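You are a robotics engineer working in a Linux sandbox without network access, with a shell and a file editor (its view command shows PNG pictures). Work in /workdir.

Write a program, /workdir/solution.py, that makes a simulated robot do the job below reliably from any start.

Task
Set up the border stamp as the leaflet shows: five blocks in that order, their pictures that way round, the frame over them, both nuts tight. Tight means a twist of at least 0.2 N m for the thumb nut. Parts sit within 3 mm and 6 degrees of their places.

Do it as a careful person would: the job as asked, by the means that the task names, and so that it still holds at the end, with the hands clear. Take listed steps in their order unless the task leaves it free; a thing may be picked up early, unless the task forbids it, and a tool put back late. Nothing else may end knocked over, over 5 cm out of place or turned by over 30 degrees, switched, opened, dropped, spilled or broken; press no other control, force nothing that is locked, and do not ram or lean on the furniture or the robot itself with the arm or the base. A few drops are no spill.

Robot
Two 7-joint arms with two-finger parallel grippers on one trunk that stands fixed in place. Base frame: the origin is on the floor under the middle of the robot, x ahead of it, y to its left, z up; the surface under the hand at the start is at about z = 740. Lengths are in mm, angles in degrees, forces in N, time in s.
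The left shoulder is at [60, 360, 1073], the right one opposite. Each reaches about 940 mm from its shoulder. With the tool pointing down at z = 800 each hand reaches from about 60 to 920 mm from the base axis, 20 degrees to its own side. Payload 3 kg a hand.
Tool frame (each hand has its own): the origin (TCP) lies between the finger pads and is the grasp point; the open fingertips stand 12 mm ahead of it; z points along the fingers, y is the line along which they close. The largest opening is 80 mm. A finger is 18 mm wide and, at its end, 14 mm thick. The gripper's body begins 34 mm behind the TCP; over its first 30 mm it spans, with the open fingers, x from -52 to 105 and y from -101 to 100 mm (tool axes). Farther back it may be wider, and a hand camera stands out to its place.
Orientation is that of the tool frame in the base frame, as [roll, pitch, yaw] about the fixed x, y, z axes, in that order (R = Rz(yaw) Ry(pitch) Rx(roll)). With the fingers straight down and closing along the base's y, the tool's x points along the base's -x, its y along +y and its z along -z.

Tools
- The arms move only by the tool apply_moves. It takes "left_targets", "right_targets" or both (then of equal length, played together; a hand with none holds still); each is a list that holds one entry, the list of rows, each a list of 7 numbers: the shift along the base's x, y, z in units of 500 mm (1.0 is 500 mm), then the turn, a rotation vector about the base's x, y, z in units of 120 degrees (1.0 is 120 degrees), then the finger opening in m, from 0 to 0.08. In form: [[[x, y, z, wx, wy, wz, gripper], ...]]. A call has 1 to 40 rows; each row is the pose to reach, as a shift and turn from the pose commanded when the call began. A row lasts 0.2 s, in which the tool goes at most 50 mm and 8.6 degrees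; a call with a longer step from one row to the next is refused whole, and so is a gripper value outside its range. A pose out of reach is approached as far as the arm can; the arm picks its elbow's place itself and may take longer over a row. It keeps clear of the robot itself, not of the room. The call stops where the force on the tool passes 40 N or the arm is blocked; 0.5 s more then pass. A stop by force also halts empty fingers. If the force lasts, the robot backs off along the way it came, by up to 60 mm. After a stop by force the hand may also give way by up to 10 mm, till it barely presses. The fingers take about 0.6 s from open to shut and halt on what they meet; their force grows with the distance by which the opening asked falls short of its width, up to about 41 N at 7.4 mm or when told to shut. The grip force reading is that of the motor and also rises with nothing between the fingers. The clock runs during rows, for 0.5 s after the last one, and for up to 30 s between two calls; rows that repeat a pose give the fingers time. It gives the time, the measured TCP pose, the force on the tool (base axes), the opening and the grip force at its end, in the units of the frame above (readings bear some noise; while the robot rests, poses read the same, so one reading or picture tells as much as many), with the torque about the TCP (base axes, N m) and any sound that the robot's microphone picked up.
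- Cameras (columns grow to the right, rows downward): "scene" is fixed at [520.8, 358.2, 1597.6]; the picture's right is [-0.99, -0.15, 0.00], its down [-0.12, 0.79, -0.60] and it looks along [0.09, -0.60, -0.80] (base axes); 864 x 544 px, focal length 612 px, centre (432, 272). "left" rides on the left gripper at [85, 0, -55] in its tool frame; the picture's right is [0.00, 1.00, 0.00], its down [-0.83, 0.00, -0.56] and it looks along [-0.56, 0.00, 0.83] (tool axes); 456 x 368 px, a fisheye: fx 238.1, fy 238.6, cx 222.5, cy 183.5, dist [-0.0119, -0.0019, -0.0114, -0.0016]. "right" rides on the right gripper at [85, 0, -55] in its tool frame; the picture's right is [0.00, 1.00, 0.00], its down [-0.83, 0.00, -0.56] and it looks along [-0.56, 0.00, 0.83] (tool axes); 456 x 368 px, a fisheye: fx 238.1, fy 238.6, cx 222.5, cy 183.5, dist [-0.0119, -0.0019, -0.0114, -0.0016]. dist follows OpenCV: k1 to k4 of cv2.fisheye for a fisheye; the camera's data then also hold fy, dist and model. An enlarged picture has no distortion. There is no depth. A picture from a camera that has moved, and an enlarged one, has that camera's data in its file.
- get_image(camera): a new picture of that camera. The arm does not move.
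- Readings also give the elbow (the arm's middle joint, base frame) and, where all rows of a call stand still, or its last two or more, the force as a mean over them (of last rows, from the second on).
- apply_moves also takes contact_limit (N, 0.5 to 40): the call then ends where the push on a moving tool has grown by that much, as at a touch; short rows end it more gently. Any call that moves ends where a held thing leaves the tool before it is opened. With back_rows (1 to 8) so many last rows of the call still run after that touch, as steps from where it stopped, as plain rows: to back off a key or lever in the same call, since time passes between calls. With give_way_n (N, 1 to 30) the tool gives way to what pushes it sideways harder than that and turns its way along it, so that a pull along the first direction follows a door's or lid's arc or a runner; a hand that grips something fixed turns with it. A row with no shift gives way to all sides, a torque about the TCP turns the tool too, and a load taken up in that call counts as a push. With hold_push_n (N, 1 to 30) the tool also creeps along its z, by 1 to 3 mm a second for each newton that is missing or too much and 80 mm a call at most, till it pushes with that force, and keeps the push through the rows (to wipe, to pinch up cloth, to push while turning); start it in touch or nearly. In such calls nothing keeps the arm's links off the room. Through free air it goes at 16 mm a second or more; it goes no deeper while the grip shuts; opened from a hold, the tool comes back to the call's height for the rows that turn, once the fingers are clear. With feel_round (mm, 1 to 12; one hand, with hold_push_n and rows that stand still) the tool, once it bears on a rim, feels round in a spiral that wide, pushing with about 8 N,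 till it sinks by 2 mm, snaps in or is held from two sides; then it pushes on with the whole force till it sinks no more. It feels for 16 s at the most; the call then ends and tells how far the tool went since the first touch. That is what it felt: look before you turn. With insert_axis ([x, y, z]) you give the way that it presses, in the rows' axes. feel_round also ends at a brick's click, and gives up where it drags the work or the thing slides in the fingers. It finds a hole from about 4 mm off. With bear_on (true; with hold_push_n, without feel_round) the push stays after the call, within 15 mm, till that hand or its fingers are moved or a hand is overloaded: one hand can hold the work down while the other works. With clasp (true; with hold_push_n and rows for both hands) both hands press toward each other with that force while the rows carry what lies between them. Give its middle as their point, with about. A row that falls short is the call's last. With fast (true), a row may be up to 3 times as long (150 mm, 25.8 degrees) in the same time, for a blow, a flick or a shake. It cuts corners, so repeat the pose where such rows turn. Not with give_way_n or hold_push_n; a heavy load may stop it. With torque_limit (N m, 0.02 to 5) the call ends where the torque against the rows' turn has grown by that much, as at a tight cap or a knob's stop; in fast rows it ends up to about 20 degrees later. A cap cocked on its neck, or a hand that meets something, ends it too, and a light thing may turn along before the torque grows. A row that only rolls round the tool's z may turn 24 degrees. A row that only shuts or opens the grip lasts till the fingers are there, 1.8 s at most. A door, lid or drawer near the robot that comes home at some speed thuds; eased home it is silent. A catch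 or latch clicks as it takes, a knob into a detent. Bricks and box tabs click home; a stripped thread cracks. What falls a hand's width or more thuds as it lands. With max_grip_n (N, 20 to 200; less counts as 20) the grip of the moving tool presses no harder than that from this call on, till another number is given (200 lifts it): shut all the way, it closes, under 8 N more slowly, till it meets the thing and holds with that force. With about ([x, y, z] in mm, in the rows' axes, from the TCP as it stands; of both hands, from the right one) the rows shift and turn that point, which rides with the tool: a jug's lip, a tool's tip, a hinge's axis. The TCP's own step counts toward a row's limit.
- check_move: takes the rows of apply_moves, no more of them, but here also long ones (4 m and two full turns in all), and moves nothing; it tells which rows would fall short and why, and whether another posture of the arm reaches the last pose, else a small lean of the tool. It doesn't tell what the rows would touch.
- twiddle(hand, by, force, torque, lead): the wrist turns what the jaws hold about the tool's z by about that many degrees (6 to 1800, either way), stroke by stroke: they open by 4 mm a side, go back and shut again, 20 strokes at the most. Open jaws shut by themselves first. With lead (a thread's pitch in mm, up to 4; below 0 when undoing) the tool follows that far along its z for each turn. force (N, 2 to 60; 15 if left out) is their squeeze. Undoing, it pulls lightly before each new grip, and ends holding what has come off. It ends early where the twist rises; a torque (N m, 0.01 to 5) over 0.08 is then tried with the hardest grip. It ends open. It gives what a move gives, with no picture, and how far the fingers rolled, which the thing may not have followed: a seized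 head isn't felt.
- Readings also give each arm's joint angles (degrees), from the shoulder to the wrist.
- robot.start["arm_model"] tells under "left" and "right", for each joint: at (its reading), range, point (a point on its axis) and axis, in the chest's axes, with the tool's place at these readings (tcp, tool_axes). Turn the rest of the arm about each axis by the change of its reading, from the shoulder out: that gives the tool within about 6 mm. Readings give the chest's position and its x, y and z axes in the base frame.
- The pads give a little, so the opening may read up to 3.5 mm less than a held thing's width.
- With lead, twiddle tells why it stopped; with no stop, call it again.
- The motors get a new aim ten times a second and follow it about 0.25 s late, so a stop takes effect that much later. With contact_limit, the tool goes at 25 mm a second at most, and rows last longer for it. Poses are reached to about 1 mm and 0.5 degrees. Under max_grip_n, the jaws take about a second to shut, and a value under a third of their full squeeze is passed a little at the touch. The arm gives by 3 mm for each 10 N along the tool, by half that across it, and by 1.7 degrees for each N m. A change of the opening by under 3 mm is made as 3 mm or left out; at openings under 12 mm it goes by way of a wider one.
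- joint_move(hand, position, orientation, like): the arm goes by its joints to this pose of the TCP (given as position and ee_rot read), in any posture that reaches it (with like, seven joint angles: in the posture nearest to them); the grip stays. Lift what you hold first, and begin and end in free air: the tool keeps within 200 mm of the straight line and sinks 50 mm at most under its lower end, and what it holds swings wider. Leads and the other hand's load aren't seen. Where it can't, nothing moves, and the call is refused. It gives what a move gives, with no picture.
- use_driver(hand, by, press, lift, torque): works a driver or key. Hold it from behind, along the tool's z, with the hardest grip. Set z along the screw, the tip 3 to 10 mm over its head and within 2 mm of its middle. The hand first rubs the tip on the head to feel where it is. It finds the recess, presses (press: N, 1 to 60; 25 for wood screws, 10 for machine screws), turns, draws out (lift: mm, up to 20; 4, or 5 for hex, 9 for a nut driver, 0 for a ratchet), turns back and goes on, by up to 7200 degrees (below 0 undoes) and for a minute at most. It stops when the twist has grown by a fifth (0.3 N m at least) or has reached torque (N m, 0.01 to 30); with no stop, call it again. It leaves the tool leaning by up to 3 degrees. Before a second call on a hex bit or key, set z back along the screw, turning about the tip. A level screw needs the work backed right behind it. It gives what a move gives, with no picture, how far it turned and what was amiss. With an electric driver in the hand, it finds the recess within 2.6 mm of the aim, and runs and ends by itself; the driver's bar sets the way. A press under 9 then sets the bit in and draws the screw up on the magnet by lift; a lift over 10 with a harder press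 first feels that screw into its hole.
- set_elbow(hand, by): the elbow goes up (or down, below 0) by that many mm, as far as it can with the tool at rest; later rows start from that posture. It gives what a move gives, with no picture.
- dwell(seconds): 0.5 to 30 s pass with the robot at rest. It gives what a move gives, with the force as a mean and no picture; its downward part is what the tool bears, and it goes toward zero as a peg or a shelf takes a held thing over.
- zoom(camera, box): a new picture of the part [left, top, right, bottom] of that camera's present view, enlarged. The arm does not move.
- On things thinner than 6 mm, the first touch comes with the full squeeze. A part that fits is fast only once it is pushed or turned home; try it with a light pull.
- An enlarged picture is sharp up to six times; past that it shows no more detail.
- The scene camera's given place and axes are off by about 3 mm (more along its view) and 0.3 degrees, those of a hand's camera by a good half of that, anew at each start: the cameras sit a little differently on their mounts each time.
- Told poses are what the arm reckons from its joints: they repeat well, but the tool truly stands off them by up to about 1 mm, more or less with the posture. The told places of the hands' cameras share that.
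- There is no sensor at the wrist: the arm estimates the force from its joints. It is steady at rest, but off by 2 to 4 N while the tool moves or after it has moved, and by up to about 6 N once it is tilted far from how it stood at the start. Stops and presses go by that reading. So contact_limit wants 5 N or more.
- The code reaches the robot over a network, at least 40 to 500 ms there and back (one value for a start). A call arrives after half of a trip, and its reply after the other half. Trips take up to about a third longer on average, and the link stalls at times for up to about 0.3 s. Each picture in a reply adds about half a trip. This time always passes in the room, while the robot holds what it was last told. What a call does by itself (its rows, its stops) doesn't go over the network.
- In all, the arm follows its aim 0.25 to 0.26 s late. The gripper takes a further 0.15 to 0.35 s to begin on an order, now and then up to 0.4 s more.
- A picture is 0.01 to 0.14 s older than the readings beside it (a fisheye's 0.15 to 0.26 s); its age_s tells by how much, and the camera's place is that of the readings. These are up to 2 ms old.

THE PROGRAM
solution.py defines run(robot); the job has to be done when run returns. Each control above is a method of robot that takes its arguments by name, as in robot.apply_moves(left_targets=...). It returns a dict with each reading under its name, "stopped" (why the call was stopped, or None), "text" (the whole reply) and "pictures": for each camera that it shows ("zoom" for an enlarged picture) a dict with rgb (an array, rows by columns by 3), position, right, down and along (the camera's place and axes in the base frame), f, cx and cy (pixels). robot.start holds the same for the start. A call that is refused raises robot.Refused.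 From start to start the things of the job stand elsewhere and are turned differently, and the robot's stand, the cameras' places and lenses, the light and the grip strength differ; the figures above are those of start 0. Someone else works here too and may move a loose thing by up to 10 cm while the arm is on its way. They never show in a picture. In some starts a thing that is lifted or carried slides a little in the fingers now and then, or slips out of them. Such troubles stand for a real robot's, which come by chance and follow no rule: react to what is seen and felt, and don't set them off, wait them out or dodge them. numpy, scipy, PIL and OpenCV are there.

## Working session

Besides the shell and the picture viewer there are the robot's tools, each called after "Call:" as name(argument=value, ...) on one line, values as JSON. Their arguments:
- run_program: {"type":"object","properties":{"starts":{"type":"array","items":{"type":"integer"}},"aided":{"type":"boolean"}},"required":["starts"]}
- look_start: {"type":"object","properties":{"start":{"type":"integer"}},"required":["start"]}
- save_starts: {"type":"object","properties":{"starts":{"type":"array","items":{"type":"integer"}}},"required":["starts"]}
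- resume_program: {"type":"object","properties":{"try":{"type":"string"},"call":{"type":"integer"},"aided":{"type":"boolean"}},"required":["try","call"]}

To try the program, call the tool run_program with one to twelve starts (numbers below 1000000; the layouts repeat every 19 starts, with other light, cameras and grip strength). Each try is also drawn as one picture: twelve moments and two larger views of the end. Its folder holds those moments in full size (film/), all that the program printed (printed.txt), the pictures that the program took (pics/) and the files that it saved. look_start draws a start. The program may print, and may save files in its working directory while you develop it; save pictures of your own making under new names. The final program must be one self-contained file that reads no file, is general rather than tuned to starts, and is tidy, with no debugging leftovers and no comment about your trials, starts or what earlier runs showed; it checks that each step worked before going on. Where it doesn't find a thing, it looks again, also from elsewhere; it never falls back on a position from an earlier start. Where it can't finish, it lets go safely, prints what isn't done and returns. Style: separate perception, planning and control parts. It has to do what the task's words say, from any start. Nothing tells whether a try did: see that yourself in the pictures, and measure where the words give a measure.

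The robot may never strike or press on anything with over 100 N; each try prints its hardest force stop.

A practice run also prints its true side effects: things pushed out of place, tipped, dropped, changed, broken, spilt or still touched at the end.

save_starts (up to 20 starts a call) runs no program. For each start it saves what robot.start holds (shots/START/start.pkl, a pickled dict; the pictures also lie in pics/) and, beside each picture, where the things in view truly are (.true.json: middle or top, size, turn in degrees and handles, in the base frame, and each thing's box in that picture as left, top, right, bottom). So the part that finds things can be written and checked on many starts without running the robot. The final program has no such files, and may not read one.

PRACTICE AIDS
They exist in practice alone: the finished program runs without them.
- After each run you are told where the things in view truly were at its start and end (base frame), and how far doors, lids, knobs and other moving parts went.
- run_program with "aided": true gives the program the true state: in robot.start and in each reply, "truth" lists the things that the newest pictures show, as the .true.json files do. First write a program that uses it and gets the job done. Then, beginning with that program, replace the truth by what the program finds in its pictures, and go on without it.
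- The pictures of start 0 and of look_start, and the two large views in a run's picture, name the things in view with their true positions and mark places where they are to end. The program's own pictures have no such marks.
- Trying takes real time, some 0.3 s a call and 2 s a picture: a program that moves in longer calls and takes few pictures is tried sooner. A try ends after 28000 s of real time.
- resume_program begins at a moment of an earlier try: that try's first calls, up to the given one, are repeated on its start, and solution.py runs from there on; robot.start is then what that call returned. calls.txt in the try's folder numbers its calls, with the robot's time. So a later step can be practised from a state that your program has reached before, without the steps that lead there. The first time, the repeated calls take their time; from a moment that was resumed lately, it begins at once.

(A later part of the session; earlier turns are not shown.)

Call:
run_program(starts=[124,125,126,127,128,129,130,131,132,133,134,135], aided=false)

```text
start 124: the program ran to its end; ended at 1098 s after 526 calls; force stops 0; side effects: none; picture: runs/036_start124/film.png
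truly, at the start (base frame, mm): orange carrot block middle [741.0, -418.0, 767.0], turned -152.0 degrees; yellow flower block middle [798.0, -183.0, 767.0], turned 2.0 degrees; pink rabbit block middle [762.0, -236.0, 767.0], turned 124.0 degrees; blue egg block middle [849.0, 33.0, 751.0], turned 36.0 degrees; red heart block middle [752.0, -178.0, 767.0], turned 56.0 degrees; clamp frame middle [616.0, -149.0, 759.0], turned -90.0 degrees; thumb nut middle [646.0, 130.0, 754.0], turned 47.0 degrees; thumb nut middle [702.0, -488.0, 748.0], turned 0.0 degrees; green star block middle [703.0, -329.0, 767.0], turned -90.0 degrees; stamp holder middle [698.0, -149.0, 779.0], turned -90.0 degrees
truly, at the end (base frame, mm): orange carrot block middle [701.0, -98.0, 805.0], turned -90.0 degrees; yellow flower block middle [700.0, -123.0, 805.0], turned 90.0 degrees; pink rabbit block middle [700.0, -149.0, 805.0], turned -90.0 degrees; blue egg block middle [700.0, -175.0, 805.0], turned -90.0 degrees; red heart block middle [700.0, -201.0, 805.0], turned -90.0 degrees; clamp frame middle [700.0, -150.0, 795.0], turned -90.0 degrees; thumb nut middle [701.0, -49.0, 805.0], turned 84.0 degrees; thumb nut middle [700.0, -249.0, 805.0], turned -67.0 degrees; green star block middle [704.0, -329.0, 767.0], turned -90.0 degrees
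Trying again, as the blue block lies otherwise than it did.
Trying again, as the red block has slipped out of the fingers.
The stamp is set up and both nuts are tight.

start 125: the program ran to its end; ended at 849 s after 387 calls; force stops 0; side effects: none; picture: runs/036_start125/film.png
truly, at the start (base frame, mm): orange carrot block middle [661.0, -469.0, 767.0], turned 60.0 degrees; yellow flower block middle [794.0, -211.0, 760.0], turned -155.0 degrees; pink rabbit block middle [709.0, -295.0, 767.0], turned -105.0 degrees; blue egg block middle [718.0, -180.0, 767.0], turned -7.0 degrees; red heart block middle [757.0, -5.0, 767.0], turned -168.0 degrees; clamp frame middle [566.0, -149.0, 759.0], turned -90.0 degrees; thumb nut middle [600.0, 4.0, 754.0], turned 86.0 degrees; thumb nut middle [543.0, -438.0, 754.0], turned -105.0 degrees; stamp holder middle [648.0, -149.0, 779.0], turned -90.0 degrees; stamp kit board middle [648.0, -149.0, 763.0], turned -90.0 degrees; green star block middle [653.0, -329.0, 767.0], turned -90.0 degrees
truly, at the end (base frame, mm): orange carrot block middle [648.0, -97.0, 805.0], turned -90.0 degrees; yellow flower block middle [647.0, -123.0, 805.0], turned -90.0 degrees; pink rabbit block middle [647.0, -149.0, 805.0], turned -90.0 degrees; blue egg block middle [647.0, -175.0, 805.0], turned -90.0 degrees; red heart block middle [648.0, -201.0, 805.0], turned -90.0 degrees; clamp frame middle [647.0, -150.0, 795.0], turned -90.0 degrees; thumb nut middle [648.0, -49.0, 805.0], turned 52.0 degrees; thumb nut middle [648.0, -249.0, 805.0], turned -62.0 degrees; green star block middle [653.0, -329.0, 767.0], turned -90.0 degrees
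The stamp is set up and both nuts are tight.

start 126: the program ran to its end; ended at 1081 s after 454 calls; force stops 0; side effects: none; picture: runs/036_start126/film.png
truly, at the start (base frame, mm): orange carrot block middle [745.0, -323.0, 767.0], turned 171.0 degrees; yellow flower block middle [785.0, 0.0, 760.0], turned 162.0 degrees; pink rabbit block middle [487.0, -394.0, 752.0], turned 67.0 degrees; blue egg block middle [728.0, -155.0, 767.0], turned -121.0 degrees; red heart block middle [712.0, -40.0, 767.0], turned -136.0 degrees; clamp frame middle [566.0, -249.0, 759.0], turned -90.0 degrees; thumb nut middle [617.0, -56.0, 754.0], turned -142.0 degrees; thumb nut middle [606.0, -402.0, 754.0], turned 171.0 degrees; green star block middle [653.0, -429.0, 767.0], turned -90.0 degrees; stamp holder middle [648.0, -249.0, 779.0], turned -90.0 degrees; stamp kit board middle [648.0, -249.0, 763.0], turned -90.0 degrees; stamp leaflet middle [942.0, -174.0, 873.0], turned -82.0 degrees
truly, at the end (base frame, mm): orange carrot block middle [648.0, -198.0, 805.0], turned -90.0 degrees; yellow flower block middle [648.0, -224.0, 805.0], turned -91.0 degrees; pink rabbit block middle [648.0, -249.0, 805.0], turned -90.0 degrees; blue egg block middle [648.0, -275.0, 805.0], turned -90.0 degrees; red heart block middle [648.0, -302.0, 805.0], turned -90.0 degrees; clamp frame middle [648.0, -250.0, 795.0], turned 89.0 degrees; thumb nut middle [649.0, -150.0, 805.0], turned -156.0 degrees; thumb nut middle [648.0, -350.0, 805.0], turned -150.0 degrees; green star block middle [653.0, -429.0, 767.0], turned -90.0 degrees; stamp holder middle [648.0, -250.0, 779.0], turned -90.0 degrees; stamp kit board middle [648.0, -249.0, 763.0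], turned -90.0 degrees
Trying again, as the blue block cannot be seated as it lies in the fingers.
The stamp is set up and both nuts are tight.

start 127: the program ran to its end; ended at 1203 s after 554 calls; force stops 0; side effects: none; picture: runs/036_start127/film.png
truly, at the start (base frame, mm): orange carrot block middle [789.0, -282.0, 767.0], turned -179.0 degrees; yellow flower block middle [814.0, -85.0, 767.0], turned 134.0 degrees; pink rabbit block middle [753.0, -435.0, 767.0], turned -38.0 degrees; blue egg block middle [725.0, 137.0, 767.0], turned -26.0 degrees; red heart block middle [768.0, 210.0, 751.0], turned 27.0 degrees; clamp frame middle [616.0, -149.0, 759.0], turned -90.0 degrees; thumb nut middle [653.0, 10.0, 754.0], turned -2.0 degrees; thumb nut middle [837.0, -304.0, 747.0], turned 71.0 degrees; stamp holder middle [698.0, -149.0, 779.0], turned -90.0 degrees; green star block middle [703.0, -329.0, 767.0], turned -90.0 degrees; stamp kit board middle [698.0, -149.0, 763.0], turned -90.0 degrees
truly, at the end (base frame, mm): orange carrot block middle [699.0, -97.0, 805.0], turned -90.0 degrees; yellow flower block middle [699.0, -122.0, 805.0], turned 90.0 degrees; pink rabbit block middle [699.0, -148.0, 805.0], turned -90.0 degrees; blue egg block middle [699.0, -174.0, 805.0], turned -90.0 degrees; red heart block middle [698.0, -200.0, 805.0], turned -90.0 degrees; clamp frame middle [699.0, -149.0, 795.0], turned -90.0 degrees; thumb nut middle [699.0, -48.0, 805.0], turned -27.0 degrees; thumb nut middle [698.0, -248.0, 805.0], turned 151.0 degrees; green star block middle [704.0, -329.0, 767.0], turned -90.0 degrees
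Trying again, as the frame has slipped out of the fingers.
Trying again, as the orange block has slipped out of the fingers.
Trying again, as the red block lies otherwise than it did.
Trying again, as the red block has slipped out of the fingers.
The stamp is set up and both nuts are tight.

start 128: the program ran to its end; ended at 967 s after 468 calls; force stops 0; side effects: none; picture: runs/036_start128/film.png
truly, at the start (base frame, mm): orange carrot block middle [618.0, -471.0, 767.0], turned 177.0 degrees; yellow flower block middle [654.0, 198.0, 760.0], turned 99.0 degrees; pink rabbit block middle [643.0, -390.0, 767.0], turned -32.0 degrees; blue egg block middle [740.0, -103.0, 767.0], turned 69.0 degrees; red heart block middle [807.0, 130.0, 752.0], turned 100.0 degrees; clamp frame middle [566.0, -149.0, 759.0], turned -90.0 degrees; thumb nut middle [597.0, 114.0, 754.0], turned 41.0 degrees; thumb nut middle [529.0, -362.0, 754.0], turned 137.0 degrees; green star block middle [653.0, -329.0, 767.0], turned -90.0 degrees; stamp holder middle [648.0, -149.0, 779.0], turned -90.0 degrees; stamp kit board middle [648.0, -149.0, 763.0], turned -90.0 degrees
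truly, at the end (base frame, mm): orange carrot block middle [650.0, -98.0, 805.0], turned -90.0 degrees; yellow flower block middle [650.0, -123.0, 805.0], turned 90.0 degrees; pink rabbit block middle [650.0, -149.0, 805.0], turned -90.0 degrees; blue egg block middle [650.0, -175.0, 805.0], turned -90.0 degrees; red heart block middle [650.0, -201.0, 805.0], turned -90.0 degrees; clamp frame middle [650.0, -150.0, 795.0], turned -90.0 degrees; thumb nut middle [650.0, -49.0, 805.0], turned 87.0 degrees; thumb nut middle [650.0, -249.0, 805.0], turned -150.0 degrees; green star block middle [654.0, -329.0, 767.0], turned -90.0 degrees
The stamp is set up and both nuts are tight.

start 129: the program ran to its end; ended at 1217 s after 554 calls; force stops 0; side effects: none; picture: runs/036_start129/film.png
truly, at the start (base frame, mm): orange carrot block middle [598.0, -414.0, 767.0], turned 178.0 degrees; yellow flower block middle [813.0, -148.0, 752.0], turned -91.0 degrees; pink rabbit block middle [779.0, -458.0, 764.0], turned -46.0 degrees; blue egg block middle [726.0, -63.0, 767.0], turned 161.0 degrees; red heart block middle [657.0, 94.0, 767.0], turned 72.0 degrees; clamp frame middle [566.0, -199.0, 759.0], turned -90.0 degrees; thumb nut middle [616.0, -41.0, 754.0], turned -80.0 degrees; thumb nut middle [706.0, -525.0, 754.0], turned 16.0 degrees; green star block middle [653.0, -379.0, 767.0], turned -90.0 degrees; stamp holder middle [648.0, -199.0, 779.0], turned -90.0 degrees; stamp kit board middle [648.0, -199.0, 763.0], turned -90.0 degrees
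truly, at the end (base frame, mm): orange carrot block middle [648.0, -148.0, 805.0], turned -90.0 degrees; yellow flower block middle [648.0, -174.0, 805.0], turned -90.0 degrees; pink rabbit block middle [648.0, -200.0, 805.0], turned -90.0 degrees; blue egg block middle [648.0, -226.0, 805.0], turned -90.0 degrees; red heart block middle [648.0, -251.0, 805.0], turned -90.0 degrees; clamp frame middle [648.0, -199.0, 795.0], turned 90.0 degrees; thumb nut middle [648.0, -99.0, 805.0], turned -153.0 degrees; thumb nut middle [648.0, -299.0, 805.0], turned 92.0 degrees; green star block middle [653.0, -379.0, 767.0], turned -90.0 degrees; stamp holder middle [648.0, -199.0, 779.0], turned -90.0 degrees
Trying again, as the orange block cannot be seated as it lies in the fingers.
Trying again, as the yellow block has slipped out of the fingers.
The stamp is set up and both nuts are tight.

start 130: the program ran to its end; ended at 986 s after 491 calls; force stops 0; side effects: none; picture: runs/036_start130/film.png
truly, at the start (base frame, mm): orange carrot block middle [845.0, -271.0, 761.0], turned -91.0 degrees; yellow flower block middle [691.0, 106.0, 767.0], turned -84.0 degrees; pink rabbit block middle [748.0, -400.0, 767.0], turned -38.0 degrees; blue egg block middle [768.0, 117.0, 767.0], turned 158.0 degrees; red heart block middle [800.0, -99.0, 767.0], turned -16.0 degrees; clamp frame middle [616.0, -199.0, 759.0], turned -90.0 degrees; thumb nut middle [633.0, 10.0, 754.0], turned 71.0 degrees; thumb nut middle [775.0, -310.0, 754.0], turned 119.0 degrees; green star block middle [703.0, -379.0, 767.0], turned -90.0 degrees; stamp holder middle [698.0, -199.0, 779.0], turned -90.0 degrees; stamp kit board middle [698.0, -199.0, 763.0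], turned -90.0 degrees
truly, at the end (base frame, mm): orange carrot block middle [698.0, -148.0, 805.0], turned -91.0 degrees; yellow flower block middle [698.0, -173.0, 805.0], turned -90.0 degrees; pink rabbit block middle [698.0, -199.0, 805.0], turned -90.0 degrees; blue egg block middle [698.0, -225.0, 805.0], turned -90.0 degrees; red heart block middle [698.0, -251.0, 805.0], turned -90.0 degrees; clamp frame middle [698.0, -200.0, 795.0], turned -91.0 degrees; thumb nut middle [698.0, -99.0, 805.0], turned 57.0 degrees; thumb nut middle [697.0, -299.0, 805.0], turned 29.0 degrees; green star block middle [703.0, -379.0, 767.0], turned -90.0 degrees
Trying again, as the frame has slipped out of the fingers.
Trying again, as the orange block lies otherwise than it did.
Trying again, as the orange block cannot be seated as it lies in the fingers.
The stamp is set up and both nuts are tight.

start 131: the program ran to its end; ended at 964 s after 467 calls; force stops 0; side effects: none; picture: runs/036_start131/film.png
truly, at the start (base frame, mm): orange carrot block middle [761.0, -349.0, 767.0], turned -72.0 degrees; yellow flower block middle [850.0, -148.0, 751.0], turned -21.0 degrees; pink rabbit block middle [656.0, -412.0, 767.0], turned -127.0 degrees; blue egg block middle [743.0, 84.0, 767.0], turned 131.0 degrees; red heart block middle [754.0, -110.0, 767.0], turned 14.0 degrees; clamp frame middle [616.0, -149.0, 759.0], turned -90.0 degrees; thumb nut middle [636.0, 57.0, 754.0], turned 29.0 degrees; thumb nut middle [746.0, -255.0, 754.0], turned -179.0 degrees; green star block middle [703.0, -329.0, 767.0], turned -90.0 degrees; stamp holder middle [698.0, -149.0, 779.0], turned -90.0 degrees; stamp kit board middle [698.0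, -149.0, 763.0], turned -90.0 degrees
truly, at the end (base frame, mm): orange carrot block middle [699.0, -98.0, 805.0], turned -90.0 degrees; yellow flower block middle [698.0, -123.0, 805.0], turned 89.0 degrees; pink rabbit block middle [698.0, -149.0, 805.0], turned -91.0 degrees; blue egg block middle [698.0, -176.0, 805.0], turned -90.0 degrees; red heart block middle [698.0, -201.0, 805.0], turned -90.0 degrees; clamp frame middle [698.0, -150.0, 795.0], turned -90.0 degrees; thumb nut middle [699.0, -49.0, 805.0], turned 23.0 degrees; thumb nut middle [698.0, -249.0, 805.0], turned -126.0 degrees; green star block middle [703.0, -329.0, 767.0], turned -90.0 degrees
Trying again, as the orange block is not where it was.
The stamp is set up and both nuts are tight.

start 132: the program ran to its end; ended at 1046 s after 508 calls; force stops 0; side effects: none; picture: runs/036_start132/film.png
truly, at the start (base frame, mm): orange carrot block middle [834.0, -226.0, 763.0], turned -75.0 degrees; yellow flower block middle [836.0, -103.0, 760.0], turned 34.0 degrees; pink rabbit block middle [765.0, -257.0, 767.0], turned 73.0 degrees; blue egg block middle [852.0, 86.0, 751.0], turned -48.0 degrees; red heart block middle [786.0, -146.0, 767.0], turned 84.0 degrees; clamp frame middle [616.0, -149.0, 759.0], turned -90.0 degrees; thumb nut middle [607.0, 7.0, 754.0], turned -123.0 degrees; thumb nut middle [659.0, -372.0, 754.0], turned -103.0 degrees; green star block middle [703.0, -329.0, 767.0], turned -90.0 degrees; stamp holder middle [698.0, -149.0, 779.0], turned -90.0 degrees; stamp kit board middle [698.0, -149.0, 763.0], turned -90.0 degrees
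truly, at the end (base frame, mm): orange carrot block middle [698.0, -97.0, 805.0], turned -90.0 degrees; yellow flower block middle [698.0, -124.0, 805.0], turned 90.0 degrees; pink rabbit block middle [698.0, -149.0, 805.0], turned -90.0 degrees; blue egg block middle [698.0, -175.0, 805.0], turned -90.0 degrees; red heart block middle [698.0, -201.0, 805.0], turned -90.0 degrees; clamp frame middle [699.0, -149.0, 795.0], turned -90.0 degrees; thumb nut middle [698.0, -49.0, 805.0], turned -68.0 degrees; thumb nut middle [698.0, -249.0, 805.0], turned -69.0 degrees; green star block middle [703.0, -329.0, 767.0], turned -90.0 degrees
The stamp is set up and both nuts are tight.

start 133: the program ran to its end; ended at 876 s after 406 calls; force stops 0; side effects: none; picture: runs/036_start133/film.png
truly, at the start (base frame, mm): orange carrot block middle [732.0, -254.0, 767.0], turned -67.0 degrees; yellow flower block middle [755.0, -51.0, 767.0], turned 174.0 degrees; pink rabbit block middle [669.0, -468.0, 767.0], turned -167.0 degrees; blue egg block middle [666.0, 19.0, 767.0], turned 66.0 degrees; red heart block middle [744.0, 77.0, 767.0], turned -151.0 degrees; clamp frame middle [566.0, -149.0, 759.0], turned -90.0 degrees; thumb nut middle [547.0, 72.0, 754.0], turned -133.0 degrees; thumb nut middle [765.0, -402.0, 754.0], turned 77.0 degrees; green star block middle [653.0, -329.0, 767.0], turned -90.0 degrees; stamp holder middle [648.0, -149.0, 779.0], turned -90.0 degrees; stamp kit board middle [648.0, -149.0, 763.0], turned -90.0 degrees
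truly, at the end (base frame, mm): orange carrot block middle [649.0, -98.0, 805.0], turned -90.0 degrees; yellow flower block middle [649.0, -124.0, 805.0], turned 90.0 degrees; pink rabbit block middle [649.0, -150.0, 805.0], turned -90.0 degrees; blue egg block middle [649.0, -176.0, 805.0], turned -90.0 degrees; red heart block middle [649.0, -202.0, 805.0], turned -90.0 degrees; clamp frame middle [650.0, -150.0, 795.0], turned -90.0 degrees; thumb nut middle [649.0, -50.0, 805.0], turned -58.0 degrees; thumb nut middle [649.0, -250.0, 805.0], turned 153.0 degrees; green star block middle [654.0, -329.0, 767.0], turned -90.0 degrees
The stamp is set up and both nuts are tight.

start 134: the program ran to its end; ended at 1051 s after 461 calls; force stops 0; side effects: none; picture: runs/036_start134/film.png
truly, at the start (base frame, mm): orange carrot block middle [837.0, -269.0, 760.0], turned -80.0 degrees; yellow flower block middle [752.0, 126.0, 767.0], turned 140.0 degrees; pink rabbit block middle [779.0, -362.0, 767.0], turned -46.0 degrees; blue egg block middle [791.0, -160.0, 767.0], turned -170.0 degrees; red heart block middle [806.0, 105.0, 767.0], turned 153.0 degrees; clamp frame middle [616.0, -149.0, 759.0], turned -90.0 degrees; thumb nut middle [642.0, 101.0, 754.0], turned 1.0 degrees; thumb nut middle [572.0, -422.0, 751.0], turned 164.0 degrees; green star block middle [703.0, -329.0, 767.0], turned -90.0 degrees; stamp holder middle [698.0, -149.0, 779.0], turned -90.0 degrees; stamp kit board middle [698.0, -149.0, 763.0], turned -90.0 degrees
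truly, at the end (base frame, mm): orange carrot block middle [698.0, -98.0, 805.0], turned -90.0 degrees; yellow flower block middle [698.0, -124.0, 805.0], turned 90.0 degrees; pink rabbit block middle [698.0, -150.0, 805.0], turned -90.0 degrees; blue egg block middle [698.0, -176.0, 805.0], turned -90.0 degrees; red heart block middle [697.0, -201.0, 805.0], turned -90.0 degrees; clamp frame middle [698.0, -149.0, 795.0], turned -90.0 degrees; thumb nut middle [698.0, -50.0, 805.0], turned 57.0 degrees; thumb nut middle [697.0, -250.0, 805.0], turned -140.0 degrees; green star block middle [703.0, -329.0, 767.0], turned -90.0 degrees
The stamp is set up and both nuts are tight.

start 135: the program ran to its end; ended at 1107 s after 485 calls; force stops 0; side effects: none; picture: runs/036_start135/film.png
truly, at the start (base frame, mm): orange carrot block middle [787.0, -337.0, 767.0], turned -179.0 degrees; yellow flower block middle [799.0, -181.0, 767.0], turned -65.0 degrees; pink rabbit block middle [776.0, -227.0, 767.0], turned -147.0 degrees; blue egg block middle [810.0, -28.0, 767.0], turned -176.0 degrees; red heart block middle [743.0, 21.0, 767.0], turned 45.0 degrees; clamp frame middle [616.0, -149.0, 759.0], turned -90.0 degrees; thumb nut middle [611.0, 154.0, 754.0], turned 81.0 degrees; thumb nut middle [833.0, -253.0, 747.0], turned 39.0 degrees; green star block middle [703.0, -329.0, 767.0], turned -90.0 degrees; stamp holder middle [698.0, -149.0, 779.0], turned -90.0 degrees; stamp kit board middle [698.0, -149.0, 763.0], turned -90.0 degrees
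truly, at the end (base frame, mm): orange carrot block middle [698.0, -98.0, 805.0], turned -90.0 degrees; yellow flower block middle [698.0, -124.0, 805.0], turned -90.0 degrees; pink rabbit block middle [698.0, -149.0, 805.0], turned -90.0 degrees; blue egg block middle [698.0, -175.0, 805.0], turned -90.0 degrees; red heart block middle [698.0, -201.0, 805.0], turned -90.0 degrees; clamp frame middle [699.0, -150.0, 795.0], turned -90.0 degrees; thumb nut middle [698.0, -50.0, 805.0], turned 118.0 degrees; thumb nut middle [698.0, -250.0, 805.0], turned 111.0 degrees; green star block middle [703.0, -329.0, 767.0], turned -90.0 degrees
Trying again, as the frame has slipped out of the fingers.
Trying again, as the frame has slipped out of the fingers.
Trying again, as the frame lies otherwise than it did.
Trying again, as the fingers met something on their way to a grasp.
The stamp is set up and both nuts are tight.
```

```bash
cd /workdir && md5sum solution.py && python3 -m py_compile solution.py && wc -l solution.py && ls runs | tail -14 && ls runs/036_start135
```

```text
2003cbe41ff4e90130da232a6f44679d  solution.py
2505 solution.py
035_start122
035_start123
036_start124
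036_start125
036_start126
036_start127
036_start128
036_start129
036_start130
036_start131
036_start132
036_start133
036_start134
036_start135
calls.txt
film
film.png
pics
printed.txt
solution.py
```

View /workdir/runs/036_start135/film.png

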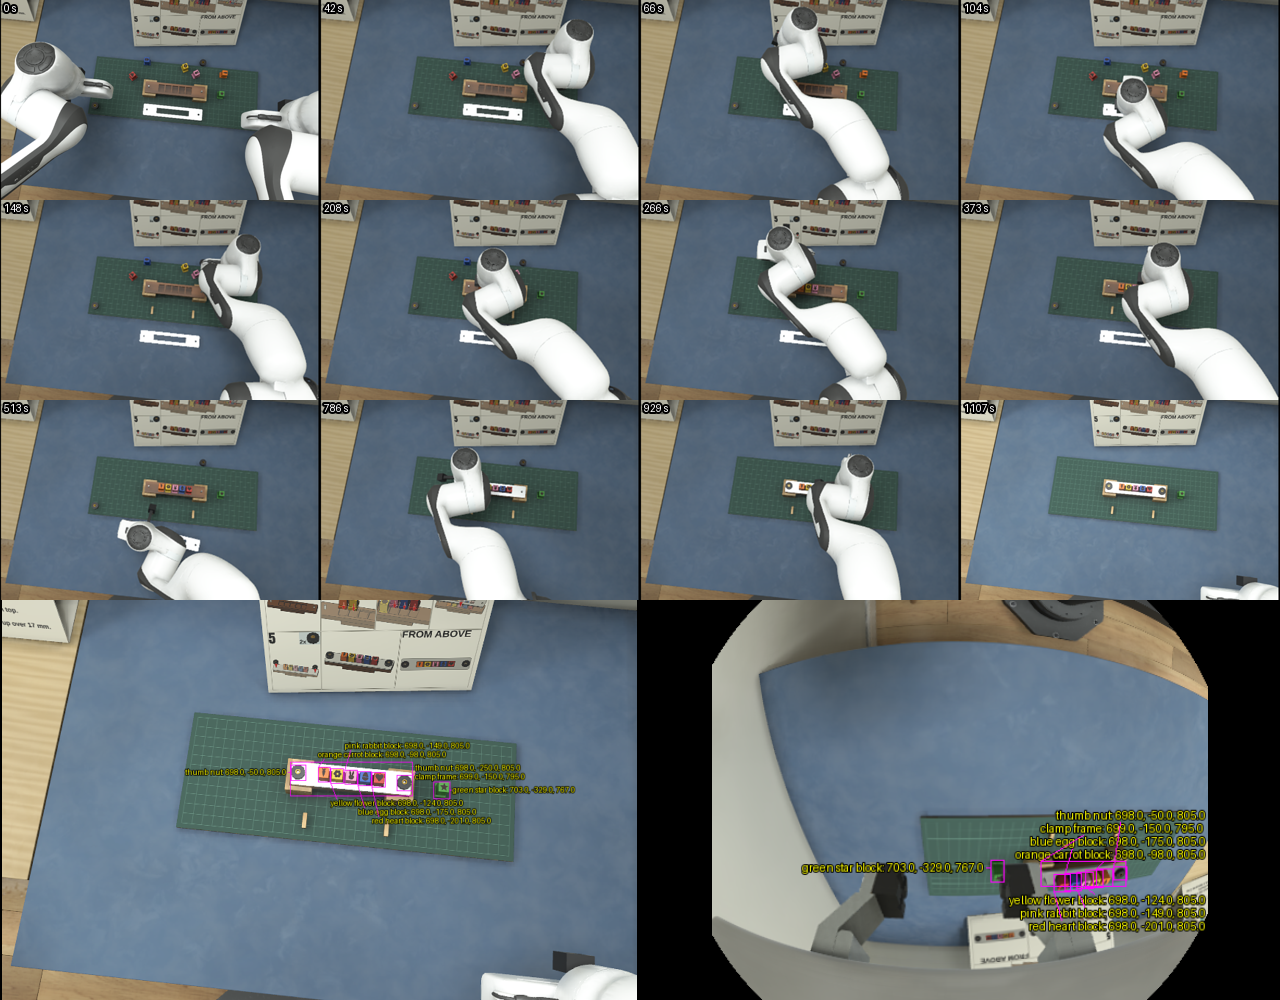

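```bash
cd /workdir && md5sum solution.py runs/036_start*/solution.py | awk '{print $1}' | sort | uniq -c; for d in runs/036_start*; do echo "== $d"; tail -n 12 $d/printed.txt; done
```

```text
     13 2003cbe41ff4e90130da232a6f44679d
== runs/036_start124
Trying again, as the blue block lies otherwise than it did.
Trying again, as the red block has slipped out of the fingers.
The stamp is set up and both nuts are tight.
== runs/036_start125
The stamp is set up and both nuts are tight.
== runs/036_start126
Trying again, as the blue block cannot be seated as it lies in the fingers.
The stamp is set up and both nuts are tight.
== runs/036_start127
Trying again, as the frame has slipped out of the fingers.
Trying again, as the orange block has slipped out of the fingers.
Trying again, as the red block lies otherwise than it did.
Trying again, as the red block has slipped out of the fingers.
The stamp is set up and both nuts are tight.
== runs/036_start128
The stamp is set up and both nuts are tight.
== runs/036_start129
Trying again, as the orange block cannot be seated as it lies in the fingers.
Trying again, as the yellow block has slipped out of the fingers.
The stamp is set up and both nuts are tight.
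== runs/036_start130
Trying again, as the frame has slipped out of the fingers.
Trying again, as the orange block lies otherwise than it did.
Trying again, as the orange block cannot be seated as it lies in the fingers.
The stamp is set up and both nuts are tight.
== runs/036_start131
Trying again, as the orange block is not where it was.
The stamp is set up and both nuts are tight.
== runs/036_start132
The stamp is set up and both nuts are tight.
== runs/036_start133
The stamp is set up and both nuts are tight.
== runs/036_start134
The stamp is set up and both nuts are tight.
== runs/036_start135
Trying again, as the frame has slipped out of the fingers.
Trying again, as the frame has slipped out of the fingers.
Trying again, as the frame lies otherwise than it did.
Trying again, as the fingers met something on their way to a grasp.
The stamp is set up and both nuts are tight.
```

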